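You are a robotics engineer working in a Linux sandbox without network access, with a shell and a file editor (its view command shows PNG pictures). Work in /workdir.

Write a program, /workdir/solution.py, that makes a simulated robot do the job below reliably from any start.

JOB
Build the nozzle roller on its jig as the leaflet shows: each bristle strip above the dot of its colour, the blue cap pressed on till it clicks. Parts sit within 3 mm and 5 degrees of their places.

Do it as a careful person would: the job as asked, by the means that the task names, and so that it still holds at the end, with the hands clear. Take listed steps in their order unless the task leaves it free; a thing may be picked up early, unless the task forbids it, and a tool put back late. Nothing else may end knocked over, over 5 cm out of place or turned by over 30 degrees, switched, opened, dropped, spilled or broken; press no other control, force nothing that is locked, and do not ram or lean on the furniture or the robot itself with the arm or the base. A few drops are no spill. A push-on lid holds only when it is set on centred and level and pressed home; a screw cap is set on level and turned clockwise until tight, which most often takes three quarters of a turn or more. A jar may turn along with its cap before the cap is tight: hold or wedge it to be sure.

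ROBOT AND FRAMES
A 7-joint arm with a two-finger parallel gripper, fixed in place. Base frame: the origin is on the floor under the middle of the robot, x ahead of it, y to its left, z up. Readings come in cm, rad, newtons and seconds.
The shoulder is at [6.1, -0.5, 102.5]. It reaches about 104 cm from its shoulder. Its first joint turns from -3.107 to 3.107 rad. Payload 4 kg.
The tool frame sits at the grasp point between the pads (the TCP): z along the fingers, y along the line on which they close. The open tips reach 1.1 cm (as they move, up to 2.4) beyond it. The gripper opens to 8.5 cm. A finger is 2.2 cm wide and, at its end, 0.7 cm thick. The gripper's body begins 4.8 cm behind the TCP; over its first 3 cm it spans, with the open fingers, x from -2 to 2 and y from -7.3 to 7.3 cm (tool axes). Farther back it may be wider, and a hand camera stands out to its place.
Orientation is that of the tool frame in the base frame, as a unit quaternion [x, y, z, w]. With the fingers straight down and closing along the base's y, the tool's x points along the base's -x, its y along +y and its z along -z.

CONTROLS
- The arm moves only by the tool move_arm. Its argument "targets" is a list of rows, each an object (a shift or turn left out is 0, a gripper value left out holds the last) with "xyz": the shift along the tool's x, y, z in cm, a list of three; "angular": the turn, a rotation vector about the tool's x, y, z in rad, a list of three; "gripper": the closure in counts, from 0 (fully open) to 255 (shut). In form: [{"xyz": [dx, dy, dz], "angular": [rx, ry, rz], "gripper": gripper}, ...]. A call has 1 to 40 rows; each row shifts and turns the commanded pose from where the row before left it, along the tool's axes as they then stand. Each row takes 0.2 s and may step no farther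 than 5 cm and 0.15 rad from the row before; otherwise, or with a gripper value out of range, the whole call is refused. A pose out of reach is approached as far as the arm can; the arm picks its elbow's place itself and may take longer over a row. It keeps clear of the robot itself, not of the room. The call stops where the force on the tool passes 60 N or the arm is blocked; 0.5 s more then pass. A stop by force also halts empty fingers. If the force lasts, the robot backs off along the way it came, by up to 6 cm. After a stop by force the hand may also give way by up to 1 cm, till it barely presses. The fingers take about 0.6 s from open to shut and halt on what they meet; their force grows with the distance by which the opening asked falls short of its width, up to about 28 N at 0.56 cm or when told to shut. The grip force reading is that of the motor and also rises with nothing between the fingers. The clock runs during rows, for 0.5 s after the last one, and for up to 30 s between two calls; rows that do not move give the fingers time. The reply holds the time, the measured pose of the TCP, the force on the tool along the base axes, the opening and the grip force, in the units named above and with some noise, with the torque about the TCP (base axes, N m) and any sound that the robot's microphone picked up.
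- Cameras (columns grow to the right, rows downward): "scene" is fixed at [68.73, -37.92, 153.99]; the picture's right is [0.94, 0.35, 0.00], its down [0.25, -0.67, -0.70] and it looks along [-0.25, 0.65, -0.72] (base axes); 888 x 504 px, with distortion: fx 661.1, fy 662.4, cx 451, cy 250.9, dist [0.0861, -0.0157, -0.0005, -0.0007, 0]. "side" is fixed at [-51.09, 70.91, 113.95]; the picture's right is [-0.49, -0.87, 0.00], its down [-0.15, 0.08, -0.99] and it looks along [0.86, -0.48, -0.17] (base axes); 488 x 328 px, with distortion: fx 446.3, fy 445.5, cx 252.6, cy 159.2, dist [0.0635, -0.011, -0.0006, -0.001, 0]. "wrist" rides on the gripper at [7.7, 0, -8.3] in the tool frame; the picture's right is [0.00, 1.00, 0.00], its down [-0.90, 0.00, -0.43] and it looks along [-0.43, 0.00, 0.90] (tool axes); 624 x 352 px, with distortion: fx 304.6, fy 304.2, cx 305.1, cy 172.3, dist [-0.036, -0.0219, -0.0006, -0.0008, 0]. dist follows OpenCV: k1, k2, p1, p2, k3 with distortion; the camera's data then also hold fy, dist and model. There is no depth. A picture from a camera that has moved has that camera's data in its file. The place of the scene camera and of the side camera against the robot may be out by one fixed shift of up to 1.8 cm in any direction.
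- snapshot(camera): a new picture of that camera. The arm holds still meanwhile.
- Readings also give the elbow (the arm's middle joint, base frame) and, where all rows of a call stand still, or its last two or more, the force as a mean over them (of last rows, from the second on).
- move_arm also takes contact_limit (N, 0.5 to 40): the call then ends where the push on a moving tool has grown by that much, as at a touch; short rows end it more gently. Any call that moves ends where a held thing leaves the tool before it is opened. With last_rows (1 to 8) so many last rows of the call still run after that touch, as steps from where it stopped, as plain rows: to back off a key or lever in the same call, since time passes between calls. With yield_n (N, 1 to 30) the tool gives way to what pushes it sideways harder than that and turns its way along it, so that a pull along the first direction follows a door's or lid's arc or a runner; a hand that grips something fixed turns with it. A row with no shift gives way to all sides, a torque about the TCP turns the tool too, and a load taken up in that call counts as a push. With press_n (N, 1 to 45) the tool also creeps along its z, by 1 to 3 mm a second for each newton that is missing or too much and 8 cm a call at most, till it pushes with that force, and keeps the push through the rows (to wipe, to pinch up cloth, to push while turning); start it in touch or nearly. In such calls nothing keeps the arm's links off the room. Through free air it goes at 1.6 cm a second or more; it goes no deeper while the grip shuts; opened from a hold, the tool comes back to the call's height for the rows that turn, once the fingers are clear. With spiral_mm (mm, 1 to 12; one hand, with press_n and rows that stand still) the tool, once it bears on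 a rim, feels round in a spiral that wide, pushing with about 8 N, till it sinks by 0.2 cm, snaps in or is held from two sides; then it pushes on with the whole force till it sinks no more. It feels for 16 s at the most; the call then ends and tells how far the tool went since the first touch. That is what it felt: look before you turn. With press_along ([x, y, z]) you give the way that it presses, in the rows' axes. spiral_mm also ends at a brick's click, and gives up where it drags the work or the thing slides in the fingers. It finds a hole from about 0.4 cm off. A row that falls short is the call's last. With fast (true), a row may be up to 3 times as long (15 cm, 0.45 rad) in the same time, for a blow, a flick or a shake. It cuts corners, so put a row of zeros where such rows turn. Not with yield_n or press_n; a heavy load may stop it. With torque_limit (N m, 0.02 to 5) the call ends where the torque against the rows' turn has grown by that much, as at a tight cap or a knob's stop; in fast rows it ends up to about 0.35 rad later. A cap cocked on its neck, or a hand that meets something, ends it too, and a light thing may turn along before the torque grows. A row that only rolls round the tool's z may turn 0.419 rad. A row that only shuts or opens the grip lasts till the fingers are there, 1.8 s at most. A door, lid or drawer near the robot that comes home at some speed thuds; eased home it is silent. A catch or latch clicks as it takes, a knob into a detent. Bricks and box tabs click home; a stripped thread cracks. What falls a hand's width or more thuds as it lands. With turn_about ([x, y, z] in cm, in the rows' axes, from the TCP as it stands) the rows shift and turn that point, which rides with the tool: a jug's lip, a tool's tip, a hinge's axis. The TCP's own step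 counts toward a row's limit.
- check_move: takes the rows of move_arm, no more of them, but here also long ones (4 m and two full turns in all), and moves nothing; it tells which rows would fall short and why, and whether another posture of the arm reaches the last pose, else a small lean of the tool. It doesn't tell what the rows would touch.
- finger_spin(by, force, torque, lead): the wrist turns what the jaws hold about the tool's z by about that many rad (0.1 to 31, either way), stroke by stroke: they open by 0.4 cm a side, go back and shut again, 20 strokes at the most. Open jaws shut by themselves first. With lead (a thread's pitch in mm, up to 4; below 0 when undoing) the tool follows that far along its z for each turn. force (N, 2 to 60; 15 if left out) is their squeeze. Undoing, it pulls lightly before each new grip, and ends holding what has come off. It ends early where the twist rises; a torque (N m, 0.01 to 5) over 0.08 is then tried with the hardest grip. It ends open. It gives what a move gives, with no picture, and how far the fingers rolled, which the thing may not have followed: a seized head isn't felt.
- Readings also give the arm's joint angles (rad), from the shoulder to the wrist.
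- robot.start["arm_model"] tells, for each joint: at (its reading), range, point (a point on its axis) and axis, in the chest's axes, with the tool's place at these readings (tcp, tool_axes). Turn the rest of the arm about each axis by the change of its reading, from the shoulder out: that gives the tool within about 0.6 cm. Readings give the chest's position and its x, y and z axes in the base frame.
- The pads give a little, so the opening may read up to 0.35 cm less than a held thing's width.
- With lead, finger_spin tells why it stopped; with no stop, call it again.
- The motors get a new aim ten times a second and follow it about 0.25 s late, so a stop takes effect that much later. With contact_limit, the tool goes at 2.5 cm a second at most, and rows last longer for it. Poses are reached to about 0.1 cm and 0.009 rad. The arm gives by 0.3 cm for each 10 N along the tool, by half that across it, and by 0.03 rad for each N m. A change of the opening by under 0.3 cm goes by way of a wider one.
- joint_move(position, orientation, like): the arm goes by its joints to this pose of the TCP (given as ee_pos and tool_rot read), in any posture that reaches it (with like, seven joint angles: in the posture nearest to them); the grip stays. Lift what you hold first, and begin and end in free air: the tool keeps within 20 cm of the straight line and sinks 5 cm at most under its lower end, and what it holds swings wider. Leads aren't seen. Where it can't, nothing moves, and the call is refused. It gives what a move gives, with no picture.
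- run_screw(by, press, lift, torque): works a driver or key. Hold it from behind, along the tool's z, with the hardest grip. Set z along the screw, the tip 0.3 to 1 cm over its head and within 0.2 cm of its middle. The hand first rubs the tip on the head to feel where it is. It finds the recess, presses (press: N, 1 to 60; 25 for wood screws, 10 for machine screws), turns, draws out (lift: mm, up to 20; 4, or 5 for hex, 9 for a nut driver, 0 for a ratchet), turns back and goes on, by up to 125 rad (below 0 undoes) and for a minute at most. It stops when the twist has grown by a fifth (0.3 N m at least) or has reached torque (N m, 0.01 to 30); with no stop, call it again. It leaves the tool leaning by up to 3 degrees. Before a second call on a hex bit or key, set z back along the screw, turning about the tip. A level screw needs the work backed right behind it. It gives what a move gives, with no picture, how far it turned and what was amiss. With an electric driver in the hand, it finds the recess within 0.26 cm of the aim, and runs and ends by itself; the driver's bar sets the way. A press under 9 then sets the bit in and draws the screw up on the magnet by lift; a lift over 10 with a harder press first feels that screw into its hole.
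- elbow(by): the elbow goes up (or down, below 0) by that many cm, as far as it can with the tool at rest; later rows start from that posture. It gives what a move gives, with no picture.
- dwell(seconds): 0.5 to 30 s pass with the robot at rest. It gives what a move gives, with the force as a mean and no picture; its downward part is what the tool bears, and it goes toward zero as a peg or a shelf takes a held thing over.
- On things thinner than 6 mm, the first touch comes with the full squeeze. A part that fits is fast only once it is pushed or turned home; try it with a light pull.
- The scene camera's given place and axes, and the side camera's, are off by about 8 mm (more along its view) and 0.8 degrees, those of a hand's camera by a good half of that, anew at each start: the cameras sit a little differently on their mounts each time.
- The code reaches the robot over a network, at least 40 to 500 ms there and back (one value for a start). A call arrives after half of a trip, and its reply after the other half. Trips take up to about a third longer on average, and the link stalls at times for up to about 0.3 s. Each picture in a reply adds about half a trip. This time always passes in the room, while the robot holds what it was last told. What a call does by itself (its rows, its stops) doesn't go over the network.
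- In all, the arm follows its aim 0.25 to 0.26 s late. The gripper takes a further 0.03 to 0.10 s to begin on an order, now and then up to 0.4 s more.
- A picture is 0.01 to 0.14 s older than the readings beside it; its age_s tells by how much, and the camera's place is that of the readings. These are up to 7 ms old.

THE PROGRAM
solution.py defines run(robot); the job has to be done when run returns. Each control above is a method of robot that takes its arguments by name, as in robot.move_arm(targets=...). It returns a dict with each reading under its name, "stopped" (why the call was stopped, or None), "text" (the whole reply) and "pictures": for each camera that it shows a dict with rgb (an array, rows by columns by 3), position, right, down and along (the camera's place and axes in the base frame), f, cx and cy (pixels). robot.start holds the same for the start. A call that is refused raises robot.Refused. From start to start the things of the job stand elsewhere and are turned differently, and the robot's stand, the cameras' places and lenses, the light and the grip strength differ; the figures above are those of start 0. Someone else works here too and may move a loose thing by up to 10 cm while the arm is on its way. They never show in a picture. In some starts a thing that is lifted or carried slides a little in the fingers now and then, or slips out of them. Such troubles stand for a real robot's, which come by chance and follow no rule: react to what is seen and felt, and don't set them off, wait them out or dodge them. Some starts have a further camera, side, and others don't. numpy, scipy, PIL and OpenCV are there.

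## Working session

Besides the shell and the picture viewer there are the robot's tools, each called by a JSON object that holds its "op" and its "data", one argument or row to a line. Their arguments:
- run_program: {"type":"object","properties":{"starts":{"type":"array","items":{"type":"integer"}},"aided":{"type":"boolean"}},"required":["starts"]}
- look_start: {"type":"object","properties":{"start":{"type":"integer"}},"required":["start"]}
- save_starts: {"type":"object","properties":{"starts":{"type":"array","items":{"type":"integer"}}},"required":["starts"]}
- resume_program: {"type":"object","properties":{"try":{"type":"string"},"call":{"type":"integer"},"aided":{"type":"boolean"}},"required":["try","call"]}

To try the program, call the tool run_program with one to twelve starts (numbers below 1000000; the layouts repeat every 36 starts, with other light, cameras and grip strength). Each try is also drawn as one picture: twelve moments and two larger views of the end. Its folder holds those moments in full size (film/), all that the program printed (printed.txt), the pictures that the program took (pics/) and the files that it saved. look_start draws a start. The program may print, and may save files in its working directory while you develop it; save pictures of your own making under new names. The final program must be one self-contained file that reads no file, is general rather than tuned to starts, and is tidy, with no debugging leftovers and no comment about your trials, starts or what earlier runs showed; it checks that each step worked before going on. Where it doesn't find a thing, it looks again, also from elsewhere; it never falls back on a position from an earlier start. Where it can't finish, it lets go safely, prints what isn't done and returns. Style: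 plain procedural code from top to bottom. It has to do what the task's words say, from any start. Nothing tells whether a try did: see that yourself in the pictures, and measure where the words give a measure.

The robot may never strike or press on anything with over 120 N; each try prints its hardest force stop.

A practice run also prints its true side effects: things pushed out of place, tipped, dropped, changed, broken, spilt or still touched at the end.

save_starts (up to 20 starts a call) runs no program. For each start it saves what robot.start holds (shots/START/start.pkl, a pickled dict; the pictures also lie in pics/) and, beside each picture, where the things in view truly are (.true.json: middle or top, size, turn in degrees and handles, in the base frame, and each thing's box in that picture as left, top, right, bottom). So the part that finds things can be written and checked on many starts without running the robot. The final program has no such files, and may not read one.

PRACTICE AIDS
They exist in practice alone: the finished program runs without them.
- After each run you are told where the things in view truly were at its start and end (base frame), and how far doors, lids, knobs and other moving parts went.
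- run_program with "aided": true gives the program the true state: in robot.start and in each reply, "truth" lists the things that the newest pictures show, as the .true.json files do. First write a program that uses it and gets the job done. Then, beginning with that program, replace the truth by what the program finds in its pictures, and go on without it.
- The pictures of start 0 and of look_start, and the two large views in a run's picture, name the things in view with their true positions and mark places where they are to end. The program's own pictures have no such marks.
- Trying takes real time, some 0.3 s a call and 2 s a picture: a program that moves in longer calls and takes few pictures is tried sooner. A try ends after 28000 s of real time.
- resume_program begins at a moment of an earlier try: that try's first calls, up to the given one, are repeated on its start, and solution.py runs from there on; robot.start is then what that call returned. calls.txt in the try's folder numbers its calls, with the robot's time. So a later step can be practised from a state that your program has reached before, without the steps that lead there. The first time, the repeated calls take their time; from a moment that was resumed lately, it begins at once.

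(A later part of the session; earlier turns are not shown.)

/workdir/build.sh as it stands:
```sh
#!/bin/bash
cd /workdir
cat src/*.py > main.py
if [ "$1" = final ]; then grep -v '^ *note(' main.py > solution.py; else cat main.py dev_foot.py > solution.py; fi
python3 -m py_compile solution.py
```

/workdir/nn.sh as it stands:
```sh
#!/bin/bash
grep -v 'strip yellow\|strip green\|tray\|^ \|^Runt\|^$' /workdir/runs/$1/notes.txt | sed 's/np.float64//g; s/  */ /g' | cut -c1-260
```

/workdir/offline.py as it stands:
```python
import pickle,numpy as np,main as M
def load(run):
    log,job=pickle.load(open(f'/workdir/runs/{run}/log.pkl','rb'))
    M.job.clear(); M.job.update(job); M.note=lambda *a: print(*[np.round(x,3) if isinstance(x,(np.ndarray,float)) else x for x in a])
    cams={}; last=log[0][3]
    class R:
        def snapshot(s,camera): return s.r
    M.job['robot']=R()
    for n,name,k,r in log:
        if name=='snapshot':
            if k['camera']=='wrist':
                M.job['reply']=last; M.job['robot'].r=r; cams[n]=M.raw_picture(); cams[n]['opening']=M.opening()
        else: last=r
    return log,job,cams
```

{"op": "run_program", "data": {
  "starts": [154,147,19,31]
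}}

```text
start 154: the program ran to its end; ended at 672 s after 207 calls; force stops 0; side effects: none; picture: runs/037_start154/film.png
truly, at the start (base frame, cm): yellow bristle strip middle [44.9, 34.3, 78.5], turned -45.0 degrees; green bristle strip middle [52.0, 41.4, 78.5], turned -45.0 degrees; yellow bristle strip middle [55.5, 44.9, 78.5], turned -45.0 degrees; green bristle strip middle [48.4, 37.8, 78.5], turned -45.0 degrees; red thread guard middle [49.4, 21.5, 72.4], turned 138.0 degrees; white toothed pulley middle [36.4, 33.2, 72.6], turned 141.0 degrees; sealed bearing middle [63.6, 22.7, 72.4], turned 84.0 degrees; blue bearing cap middle [59.2, 17.0, 72.9], turned -80.0 degrees
truly, at the end (base frame, cm): yellow bristle strip middle [64.0, 46.2, 72.3], turned 38.0 degrees; green bristle strip middle [52.0, 41.4, 78.5], turned -45.0 degrees; yellow bristle strip middle [55.5, 44.9, 78.5], turned -45.0 degrees; green bristle strip middle [48.4, 37.8, 78.5], turned -45.0 degrees; red thread guard middle [49.4, 21.5, 72.4], turned 138.0 degrees; white toothed pulley middle [36.4, 33.2, 72.6], turned 141.0 degrees; sealed bearing middle [63.6, 22.7, 72.4], turned 84.0 degrees; blue bearing cap middle [59.2, 17.0, 72.9], turned -80.0 degrees; leaflet middle [67.5, 53.0, 86.8], turned -47.0 degrees; electric cross screwdriver middle [41.6, 68.5, 87.9], turned -45.0 degrees; red scrap tray middle [37.3, 48.7, 73.2], turned -45.0 degrees; way bar (green end pushed in: it drives in; red: o middle [42.0, 68.9, 82.8], slid to -0.5 (shut -0.5, open 0.5); electric cross screwdriver shaft middle [41.6, 68.5, 77.5], turned to 0.0 degrees (shut 0.0, open 360.0)
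truly, parts that move: way bar (green end pushed in: it drives in; red: o slides from -5 (shut) to 5 (open) mm: -5 at the start, -5 to -5 on the way, -5 at the end; electric cross screwdriver shaft turns from 0 (shut) to 360 (open) degrees: 0 at the start, 0 to 0 on the way, 0 at the end
Stopped: a part cannot be freed without pushing the leaflet away.
Not done: yellow strip, yellow strip, green strip, green strip, guard, pulley, bearing, cap, last check of the strips

start 147: the program ran to its end; ended at 346 s after 144 calls; force stops 0; side effects: none; picture: runs/037_start147/film.png
truly, at the start (base frame, cm): yellow bristle strip middle [48.4, 30.8, 78.5], turned -45.0 degrees; green bristle strip middle [55.5, 37.8, 78.5], turned -45.0 degrees; yellow bristle strip middle [59.0, 41.4, 78.5], turned -45.0 degrees; green bristle strip middle [52.0, 34.3, 78.5], turned -45.0 degrees; red thread guard middle [68.7, 18.3, 72.4], turned 108.0 degrees; white toothed pulley middle [65.3, 9.3, 72.6], turned 114.0 degrees; sealed bearing middle [55.2, 22.3, 72.4], turned 24.0 degrees; blue bearing cap middle [56.5, 28.9, 72.9], turned 13.0 degrees
truly, at the end (base frame, cm): yellow bristle strip middle [65.0, 31.2, 80.2], turned 135.0 degrees; green bristle strip middle [55.5, 37.8, 78.5], turned -45.0 degrees; yellow bristle strip middle [59.2, 41.5, 78.6], turned -45.0 degrees; green bristle strip middle [52.0, 34.3, 78.5], turned -45.0 degrees; red thread guard middle [68.7, 18.3, 72.4], turned 108.0 degrees; white toothed pulley middle [65.3, 9.3, 72.6], turned 114.0 degrees; sealed bearing middle [55.2, 22.3, 72.4], turned 24.0 degrees; blue bearing cap middle [56.5, 28.9, 72.9], turned 13.0 degrees; leaflet middle [77.5, 42.5, 86.8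], turned -40.0 degrees; red scrap tray middle [40.9, 45.1, 73.2], turned -45.0 degrees; electric cross screwdriver middle [45.2, 65.0, 87.9], turned -45.0 degrees
truly, parts that move: way bar (green end pushed in: it drives in; red: o slides from -5 (shut) to 5 (open) mm: -5 at the start, -5 to -5 on the way, -5 at the end; electric cross screwdriver shaft turns from 0 (shut) to 360 (open) degrees: 0 at the start, 0 to 0 on the way, 0 at the end
Stopped: test over.
Not done: yellow strip, green strip, green strip, guard, pulley, bearing, cap, last check of the strips

start 19: the program ran to its end; ended at 1424 s after 427 calls; force stops 0; side effects: none; picture: runs/037_start19/film.png
truly, at the start (base frame, cm): yellow bristle strip middle [44.9, 20.2, 78.5], turned -45.0 degrees; green bristle strip middle [52.0, 27.2, 78.5], turned -45.0 degrees; yellow bristle strip middle [55.5, 30.8, 78.5], turned -45.0 degrees; green bristle strip middle [48.4, 23.7, 78.5], turned -45.0 degrees; red thread guard middle [66.6, -0.6, 72.4], turned 63.0 degrees; white toothed pulley middle [50.0, 6.5, 72.6], turned 146.0 degrees; sealed bearing middle [39.7, 16.2, 72.4], turned -32.0 degrees; blue bearing cap middle [51.6, 17.5, 72.9], turned -85.0 degrees
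truly, at the end (base frame, cm): yellow bristle strip middle [75.9, 16.2, 72.3], turned -136.0 degrees; green bristle strip middle [52.0, 27.2, 78.5], turned -45.0 degrees; yellow bristle strip middle [55.5, 30.8, 78.5], turned -45.0 degrees; green bristle strip middle [48.4, 23.7, 78.5], turned -45.0 degrees; red thread guard middle [66.6, -0.6, 72.4], turned 63.0 degrees; white toothed pulley middle [50.0, 6.5, 72.6], turned 146.0 degrees; sealed bearing middle [39.7, 16.2, 72.4], turned -32.0 degrees; blue bearing cap middle [51.6, 17.5, 72.9], turned -85.0 degrees; leaflet middle [74.4, 32.0, 86.8], turned -50.0 degrees
truly, parts that move: way bar (green end pushed in: it drives in; red: o slides from -5 (shut) to 5 (open) mm: -5 at the start, -5 to -5 on the way, -5 at the end; electric cross screwdriver shaft turns from 0 (shut) to 360 (open) degrees: 0 at the start, 0 to 0 on the way, 0 at the end
Stopped: a yellow strip could not be fitted.
Not done: yellow strip, yellow strip, green strip, green strip, guard, pulley, bearing, cap, last check of the strips

start 31: the program ran to its end; ended at 1334 s after 393 calls; force stops 0; side effects: none; picture: runs/037_start31/film.png
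truly, at the start (base frame, cm): yellow bristle strip middle [48.4, 47.0, 78.5], turned -135.0 degrees; green bristle strip middle [55.5, 39.9, 78.5], turned -135.0 degrees; yellow bristle strip middle [59.0, 36.4, 78.5], turned -135.0 degrees; green bristle strip middle [52.0, 43.5, 78.5], turned -135.0 degrees; red thread guard middle [31.2, 32.6, 72.4], turned 90.0 degrees; white toothed pulley middle [38.4, 24.3, 72.6], turned 95.0 degrees; sealed bearing middle [45.5, 3.8, 72.4], turned -108.0 degrees; blue bearing cap middle [23.0, 31.8, 72.9], turned -24.0 degrees
truly, at the end (base frame, cm): yellow bristle strip middle [53.5, 25.5, 72.3], turned 137.0 degrees; green bristle strip middle [55.5, 39.9, 78.5], turned -135.0 degrees; yellow bristle strip middle [59.0, 36.4, 78.5], turned -135.0 degrees; green bristle strip middle [52.0, 43.5, 78.5], turned -135.0 degrees; red thread guard middle [31.2, 32.6, 72.4], turned 90.0 degrees; white toothed pulley middle [38.4, 24.3, 72.6], turned 95.0 degrees; sealed bearing middle [45.5, 3.8, 72.4], turned -108.0 degrees; blue bearing cap middle [23.0, 31.8, 72.9], turned -24.0 degrees; leaflet middle [63.5, 22.7, 86.8], turned -141.0 degrees; electric cross screwdriver middle [82.7, 50.3, 87.9], turned -135.0 degrees; way bar (green end pushed in: it drives in; red: o middle [83.0, 49.9, 82.8], slid to -0.5 (shut -0.5, open 0.5); red scrap tray middle [62.8, 54.6, 73.2], turned -135.0 degrees; electric cross screwdriver shaft middle [82.6, 50.3, 77.5], turned to 0.0 degrees (shut 0.0, open 360.0)
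truly, parts that move: way bar (green end pushed in: it drives in; red: o slides from -5 (shut) to 5 (open) mm: -5 at the start, -5 to -5 on the way, -5 at the end; electric cross screwdriver shaft turns from 0 (shut) to 360 (open) degrees: 0 at the start, 0 to 0 on the way, 0 at the end
Stopped: a yellow strip could not be fitted.
Not done: yellow strip, yellow strip, green strip, green strip, guard, pulley, bearing, cap, last check of the strips
```

```bash
cd /workdir; for s in 154 147 19 31; do echo == $s; grep '! \|fallen \|leaflet at\|rescue' runs/037_start$s/notes.txt | sed 's/  */ /g; s/\[ /[/g' | sed -E 's/([0-9]\.[0-9][0-9])[0-9]/\1/g' | cut -c1-130 | head -40; done
```

```text
== 154
[24 42s] leaflet at 10.22 7.97 3.43
[39 85s] ! strip not in 0
[60 143s] fallen 0.94 0.04 [9.70 4.58 0.36] [0.05 -0.99 -0.00] -0.15
[60 143s] ! no plan inf
[60 143s] ! push 10.88 [9.17 -4.61 2.84] [-1.28 4.83 0. ] [0.32 0.49 -0.80]
[66 188s] ! pushed [-1.24 4.81 0.18] [0.1, -2.5, 3.1]
[68 190s] ! strip not in 1
[79 219s] leaflet at 10.43 8.90 2.29
[89 246s] fallen 0.91 0.04 [9.9 5.93 0.15] [-0.00 1. -0.00] 0.46
[89 246s] ! no plan inf
[89 246s] ! push 10.80 [9.28 -3.00 2.88] [-0.86 3.90 0. ] [0.24 0.38 -0.89]
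[96 294s] ! strip not in 2
[107 322s] leaflet at 10.41 8.91 2.29
[117 348s] fallen 0.92 0.03 [9.92 5.93 0.30] [-0.00 1. -0.00] -0.19
[117 348s] ! no plan inf
[117 348s] ! push 11.23 [9.15 -3.03 2.88] [-0.62 2.93 0. ] [0.34 0.40 -0.84]
[124 398s] ! pushed [-0.52 2.75 0.25] [1.7, -2.5, 2.7]
[126 400s] ! strip not in 3
[137 429s] leaflet at 10.52 9.36 1.71
[147 455s] fallen 0.91 0.04 [9.94 6.45 0.33] [0.01 1. 0.00] -0.16
[147 455s] ! no plan inf
[147 455s] ! push 11.08 [9.03 -2.63 2.86] [-0.58 2.94 0. ] [0.28 0.44 -0.84]
[154 505s] ! pushed [-0.57 2.82 0.16] [2.5, -1.5, 2.6]
[156 507s] ! strip not in 4
[167 536s] leaflet at 10.69 9.78 0.57
[177 563s] fallen 0.92 0.04 [9.95 6.91 0.3 ] [0.03 0.99 0.00] -0.19
[177 563s] ! no plan inf
[177 563s] ! push 10.72 [8.98 -0.23 2.87] [-0.51 2.95 0. ] [0.21 -0.36 -0.90]
[183 603s] ! pushed [-0.51 2.89 0.05] [0.5, -0.5, 0.7]
[185 605s] ! strip not in 5
[196 633s] leaflet at 10.92 10.95 -0.57
[206 659s] fallen 0.94 0.02 [9.99 8.35 0.29 ] [-0.12 -0.99 0.00] -0.19
[206 659s] ! no plan inf
[206 659s] ! stopped a part cannot be freed without pushing the leaflet away
== 147
[25 45s] leaflet at 10.73 0.88 5.15
[39 81s] ! strip not in 0
[60 137s] fallen 0.93 0.02 [-0.34 7.87 3.05] [0.06 -0.96 -0.26] -0.22
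[60 137s] rescue 3.97 2.3 1.3 False [1.15 -2.36 4.94] [-0. 0.00 -1. ]
[67 164s] gripped fallen 2.39 [0.5, 1.1, 0.2] [0.01 0.11 -0.11] [0.61, 1.07, 0.10, 0.96, -0.10, 1.10, 1.89]
[73 192s] ! strip not in 1
[96 247s] fallen 0.94 0.03 [-0.85 -15.14 0.33] [-0.70 -0.71 0.00] -0.24
[96 247s] rescue 3.50 2.3 1.3 True [1.15 2.15 11.62 ] [0.53 0.54 -0.64]
[102 268s] gripped fallen 2.35 [0.6, -0.2, -0.3] [0.03 -0.03 -0.01] [-0.23, 1.54, -0.47, 0.39, -0.38, 1.40, 1.85]
[143 343s] ! stopped test over
== 19
[27 50s] leaflet at 11.16 1.49 -5.15
[41 84s] ! strip not in 0
[62 141s] fallen 0.92 0.02 [8.81 4.17 0.23] [0.16 -0.98 0.00] 0.08
[62 141s] ! no plan inf
[62 141s] ! push 9.12 [7.9 11.99 2.62] [-0.23 -4.99 0. ] [-0.05 0.02 -0.99]
[68 183s] ! pushed [-0.14 -3.23 0.10] [-0.8, 0.1, -0.8]
[70 185s] ! strip not in 1
[81 214s] leaflet at 11.06 1.49 -4.58
[91 240s] fallen 0.93 0.03 [8.82 2.14 0.38] [0.14 -0.99 -0. ] -0.36
[91 240s] ! no plan inf
[91 240s] ! push 8.70 [7.96 10.04 2.61] [-0.4 -5.98 0. ] [0.08 -0.00 -0.99]
[98 289s] ! pushed [-0.39 -6.02 0.02] [-0.1, 0.4, -0.5]
[100 291s] ! strip not in 2
[111 319s] leaflet at 11.05 1.48 -4.58
[121 344s] fallen 0.93 0.02 [8.90 -3.06 0.28] [0.09 -0.99 -0.00] -0.01
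[121 344s] ! no plan inf
[121 344s] ! push -3.14 [8.14 -12.11 2.83] [-2.09 6.68 0. ] [0.47 0.40 -0.78]
[127 392s] ! pushed [-2.12 6.72 -0.02] [-0.2, -0.6, 1.3]
[129 393s] ! strip not in 3
[140 422s] leaflet at 11.06 1.44 -4.58
[150 447s] fallen 0.93 0.03 [8.91 -3.04 0.24] [0.09 -0.99 0.00] 0.00
[150 447s] ! no plan inf
[150 447s] ! push -3.03 [8.11 -12.02 2.81] [-2.07 6.68 0. ] [0.50 0.38 -0.77]
[156 491s] ! pushed [-2.11 6.70 -0.01] [-0.2, -0.8, 0.0]
[158 493s] ! strip not in 4
[169 522s] leaflet at 11.05 1.48 -4.58
[179 546s] fallen 0.93 0.02 [8.91 -3.04 0.25 ] [0.09 -0.99 -0.00] 0.04
[179 546s] ! no plan inf
[179 546s] ! push -2.89 [8.08 -12.15 2.78] [-2.08 6.68 0. ] [0.52 0.44 -0.73]
[186 597s] ! pushed [-2.04 6.57 0.02] [0.2, 0.1, 0.6]
[188 599s] ! strip not in 5
[199 628s] leaflet at 11.04 1.47 -4.58
[209 652s] fallen 0.93 0.03 [8.91 -3.01 0.30] [0.09 -0.99 -0. ] 0.03
[209 652s] ! no plan inf
[209 652s] ! push 8.08 [8.24 5.48 2.79] [-0.58 -4.96 0. ] [0.07 -0.23 -0.96]
[215 695s] ! pushed [-0.55 -4.31 0.14] [0.2, -1.0, 2.9]
[217 696s] ! strip not in 6
[228 723s] leaflet at 11.07 1.47 -4.58
[238 748s] fallen 0.93 0.03 [8.80 -4.21 0.28] [-0.03 0.99 -0.00] -0.01
[238 748s] ! no plan inf
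== 31
[24 46s] leaflet at 9.63 7.53 -5.15
[40 90s] ! strip not in 0
[59 134s] fallen 0.92 0.01 [6.85 5.16 0.25] [0.02 1. 0.00] 0.09
[59 134s] ! no plan inf
[59 134s] ! push 11.21 [7.23 12.80 2.72] [0.36 -1.96 0. ] [0.04 0.17 -0.98]
[65 176s] ! pushed [0.41 -1.85 0.10] [1.1, 2.0, 3.1]
[67 179s] ! strip not in 1
[78 211s] leaflet at 9.58 7.56 -5.15
[88 246s] fallen 0.93 0.01 [7.04 4.48 0.28] [0.02 1. 0.01] -0.06
[88 246s] ! no plan inf
[88 246s] ! push 11.17 [6.64 -4.04 2.79] [0.46 1.94 0. ] [0.12 0.21 -0.96]
[95 294s] ! pushed [0.41 1.97 0.11] [-0.4, -0.2, 2.0]
[97 297s] ! strip not in 2
[108 328s] leaflet at 9.57 7.57 -5.15
[118 358s] fallen 0.92 0.01 [6.69 4.75 0.30] [0.03 -0.99 0.00] 0.10
[118 358s] ! no plan inf
[118 358s] ! no push
[118 358s] ! strip not in 3
[136 414s] fallen 0.92 0.02 [6.68 4.75 0.25] [-0.03 0.99 -0.00] 0.09
[136 414s] ! no plan inf
[136 414s] ! no push
[136 414s] ! strip not in 4
[156 487s] fallen 0.93 0.01 [6.69 4.76 0.29] [0.03 -0.99 0.01] 0.08
[156 487s] ! no plan inf
[156 487s] ! push 11.47 [6.67 -3.81 2.79] [0.35 1.96 0. ] [0.12 0.24 -0.96]
[163 527s] ! pushed [0.44 2.04 0.06] [0.0, -0.7, 0.1]
[165 530s] ! strip not in 5
[176 560s] leaflet at 9.59 7.55 -5.15
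[186 592s] fallen 0.93 0.02 [6.70 5.02 0.29] [0.04 -0.99 0.00] 0.10
[186 592s] ! no plan inf
[186 592s] ! no push
[186 592s] ! strip not in 6
[204 649s] fallen 0.92 0.01 [6.69 5.05 0.24] [-0.04 0.99 -0.00] 0.10
[204 649s] ! no plan inf
[204 649s] ! push 11.45 [7.17 12.53 2.72] [0.08 -1.99 0. ] [0.05 0.20 -0.97]
[210 682s] ! pushed [0.04 -1.96 0.10] [0.6, 0.6, 1.3]
[212 684s] ! strip not in 7
[223 716s] leaflet at 9.58 7.56 -5.15
[233 746s] fallen 0.92 0.02 [6.71 4.18 0.29] [-0.03 1. 0.00] 0.11
[233 746s] ! no plan inf
```

```bash
cd /workdir && cp -r src old/src_037 && cat u50.py | head -40; ./build.sh final && awk 'length > 120 {print FILENAME":"FNR": "length}' solution.py | wc -l; awk 'length > 125 {print FNR": "length": "$0}' solution.py
```

```text
from offline import *
import time,sys
M.set_opening=lambda w:None; M.travel=lambda *a:False; M.shift=lambda *a,**k:None
def go(run,cases):
    log,job=pickle.load(open(f'/workdir/runs/{run}/log.pkl','rb'))
    M.job.clear(); M.job.update(job); M.job['bench']=np.array([-24.,-22]); M.note=lambda *a: print('  ',*[np.round(x,2).tolist() if isinstance(x,(np.ndarray,float)) else x for x in a]) if a[0]!='plan' else 0
    for p,d in cases:
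        a=M.turn(np.arctan2(d[1],d[0])*M.UP); a=M.job['axes']@np.column_stack([a[:,1],a[:,2],a[:,0]])
        strip=(M.on_bench(p)-a@M.STRIP_MIDDLE,a)
        t=time.time(); c=M.plan_fallen(strip,M.slot_of(0),3.5,0)[0]; print(run,p,d,round(c,1),round(time.time()-t,1)); t=time.time()
        if c<16: continue
        tops=M.placed(M.STRIP_MIDDLE+M.lattice((-0.6,0.4),[0],(-5.2,0,5.2)),strip)
        M.push_clear(M.placed(M.strip_body(),strip),M.toward(M.bearing_of(strip[1][:, 2]) + np.radians([-12, 0, 12, 90, 168, 180, 192, 270])),lambda slide: min(M.plan_fallen((strip[0] + slide, strip[1]), M.slot_of(0), 3.5, 0)[0], 20)); print('   t',round(time.time()-t,1))
go('036_start154',[((9.5,5.2,0.3),(-0.08,1)),((9.3,2,0.3),(-0.08,1)),((9,-2,0.3),(-0.08,1))])
go('036_start147',[((8.4,3.7,0.3),(-0.02,1)),((8.4,0,0.3),(-0.05,1)),((8.4,-3,0.3),(-0.05,1))])
go('036_start19',[((10.6,5.3,0.3),(0.08,1))])
go('036_start31',[((6.8,5.7,0.3),(-0.02,1)),((6.8,15,0.3),(0,1))])
41
594: 139:     cost, goal = min(((cost + crowding(goal, hand), goal) for cost, goal in options), key=lambda option: option[0], default=(np.inf, None))
605: 128:         tips = place + np.outer(choices[:, 3], np.cross(UP, direction)) + np.outer(0.15 + abs(turns[:, 2]) @ [1.1, 0.75, 0], UP)
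882: 126:             pose = view_pose(top, distance, turn(-lean * toward(direction + np.pi / 2)) @ hand_down(direction + np.pi + roll))
933: 133:     sheet = lattice([0], np.arange(-9, 30, 0.25), np.arange(-3.5, 8, 0.25)) @ block(mark, 0, slope=LEAFLET_SLOPE, skew=skew)["shear"]
1018: 127:     job["strips"] = [(colour, place) for colour in ("yellow", "green") for place in sorted(strips[colour], key=lambda p: p[0])]
1076: 128:     on, off = (sample(strength, overlays(cam, joined(pieces)[0] - STRIP_PINCH, pinch, changes)).mean(1) for pieces in (on, off))
1178: 129:     top, heading = placed(np.array([STRIP_DEPTH - 0.1, 0, CORE_FOOT + STRIP_LENGTH - CORE_TOP]), slot), bearing_of(slot[1][:, 0])
1330: 130:             cost = (5 * abs(lean) + max(abs(wrist_roll(pose)) - 2.5, 0) + 0.5 * max(1.5 - reach, 0) + 0.8 * (width < diameter + 1)
1352: 129:     clear = [view for view in views if in_sight(name, on_bench(spot), view) and gap(view, body) > 1 and spare_reach(view) > -0.4]
1356: 126:     spots = [spot] + [place for score, place in disc_places([cam], name) if score > 0.5 and np.linalg.norm(place - spot) < 12]
1358: 133:     part, quality = max((match_disc(cam, name, (on_bench(place), turn(heading * UP)), changes, [0.2, 0.2, 0.01, 0.001, 0.001, 0.001])
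1406: 129:     return min(((job["origin"] + SHAFT_TOP * UP, turn(heading * UP)) for heading in np.radians(np.arange(0, 360, 15))), key=cost)
1501: 127:     for depth, half, inset in ((FOOT_THICK, FOOT_HALF, 0), (WEB_DEPTH, WEB_HALF, 0), (STRIP_DEPTH - 0.1, 0.17, BRISTLE_INSET)):
1584: 130:         fits = [fit_silhouette(views, colour, rolled(strip, roll * np.pi / 2), pivot, [2, 2, 2, 0.5, 0.5, 0.5]) for roll in rolls]
1605: 131:     sides = ((0, 2 * WEB_HALF, 0.55), (np.pi / 2, STRIP_DEPTH, 0.22), (np.pi, 2 * FOOT_HALF, 0.0), (-np.pi / 2, STRIP_DEPTH, 0.22))
1616: 126:     """Cost and choice of the best grip: one that takes the strip straight to its slot or, at the detour's cost, any other."""
1654: 126:             best = min(best, (cost + min(plan_fallen(flat, slot, np.inf, 0, [0])[0], 12), goal), key=lambda option: option[0])
1662: 128:     """Picks the strip up from wherever it fell; returns its pose in the tool frame, or None if it is not ready for the slot."""
1732: 127:         on_edges, in_view = sum((np.array(rim_match(view, foot + body, shifts)) for view in views), np.zeros((2, len(shifts))))
1781: 127:     return push_clear(placed(disc_body(name), part), directions, lambda slide: 20 * (plan_pick(name, part[0] + slide) is None))
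```

```bash
cd /workdir && awk 'length > 120 && length <= 125 {print FNR": "length": "$0}' solution.py
```

```text
261: 122:             return np.concatenate([0.5 * np.sign(across) * np.sqrt(np.log1p((across / 0.5) ** 2)), 0.6 * change / spread])
287: 125:     return on_bench((corners[:, None] + circle(thing["radius"], 0, 12)[0]).reshape(-1, 3) @ thing["shear"] + thing["middle"])
393: 122:     """How awkward a pose is for the arm: near the end of its reach or of the wrist's roll, or with the wrist straight."""
585: 123:     """Lowers what is carried onto a clear part of the bench, the tool tilted like these axes; tells whether it touched."""
589: 121:     for place, turned in itertools.product(spare_places(), turn(np.radians(np.arange(0, 360, 30))[:, None] * UP) @ axes):
617: 121:     """How many cm the hand can go on behind these points to push them in this direction, and the pose it starts from."""
645: 122:             cost = awkwardness(slide) - 2 * room - 0.3 * np.linalg.norm(body.mean(0) + slide - throng) + 3 * pose[1][2, 2]
673: 121:     leaning = [turn(-lean * toward(azimuth(place) + np.pi / 2)) @ hand_down(heading) for lean in np.arange(0, 0.5, 0.05)]
713: 122:         pose = view_pose(target, distance + farther, hand_down(heading + aside, np.pi / 2 - CAMERA_TIP - pitch - steeper))
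772: 122:             third = any(np.linalg.norm(place - middle - side * across) < 0.8 for place in dots[other] for side in (-1, 1))
806: 122:             cam = spot_jig([balanced(job["robot"].snapshot(camera=name)["pictures"][name]) for name in fixed + ["wrist"]])
833: 124:         return 0.2 * np.append(values[:6] / [0.4, 0.4, 0.4, 0.008, 0.008, 0.008], np.full(20, (values[8] - height) / doubt))
1001: 124:     job["blocks"].update(core=block((0, 0), CORE_TOP, radius=CORE_RADIUS), plate=block((0, 0), PLATE_TOP, [PLATE_HALF] * 2),
1052: 121:     """The tool's pose in the strip's frame: near the top, the pads on the bristles alone, so that they pass the core."""
1063: 123:     """Finds the strip by its colour among the changes to the expected pose, then by its edges; None if it is not there."""
1260: 123:     job["blocks"][name] = dict(block(spot, spot[2] + DISCS[name]["height"], radius=DISCS[name]["radius"] + 0.1), spot=spot)
1402: 123:         poses = [chained(moved(part, np.array([out, 0, up, 0, 0, 0])), inverse(held)) for out, up in ((2.6, 1.5), (0, -3))]
1429: 121:             send([{}] * 3, press_n=4 if name == "cap" else 8, spiral_mm=3, press_along=(tool_pose()[1].T @ -UP).tolist())
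1593: 125:     strip, match = fit_silhouette([cam], colour, chained(cam["pose"], held), pinch, [0.003, 0.01, 0.003, 0.002, 0.2, 0.0005])
1726: 125:     tilts = [ORIGIN] + [tilt * toward(angle) for tilt, angle in lattice((0.5, np.pi / 2), np.radians(np.arange(0, 360, 15)))]
1785: 121:     """Seeks the part anywhere and takes it, or else betters how it lies; returns its pose in the tool frame, or None."""
```

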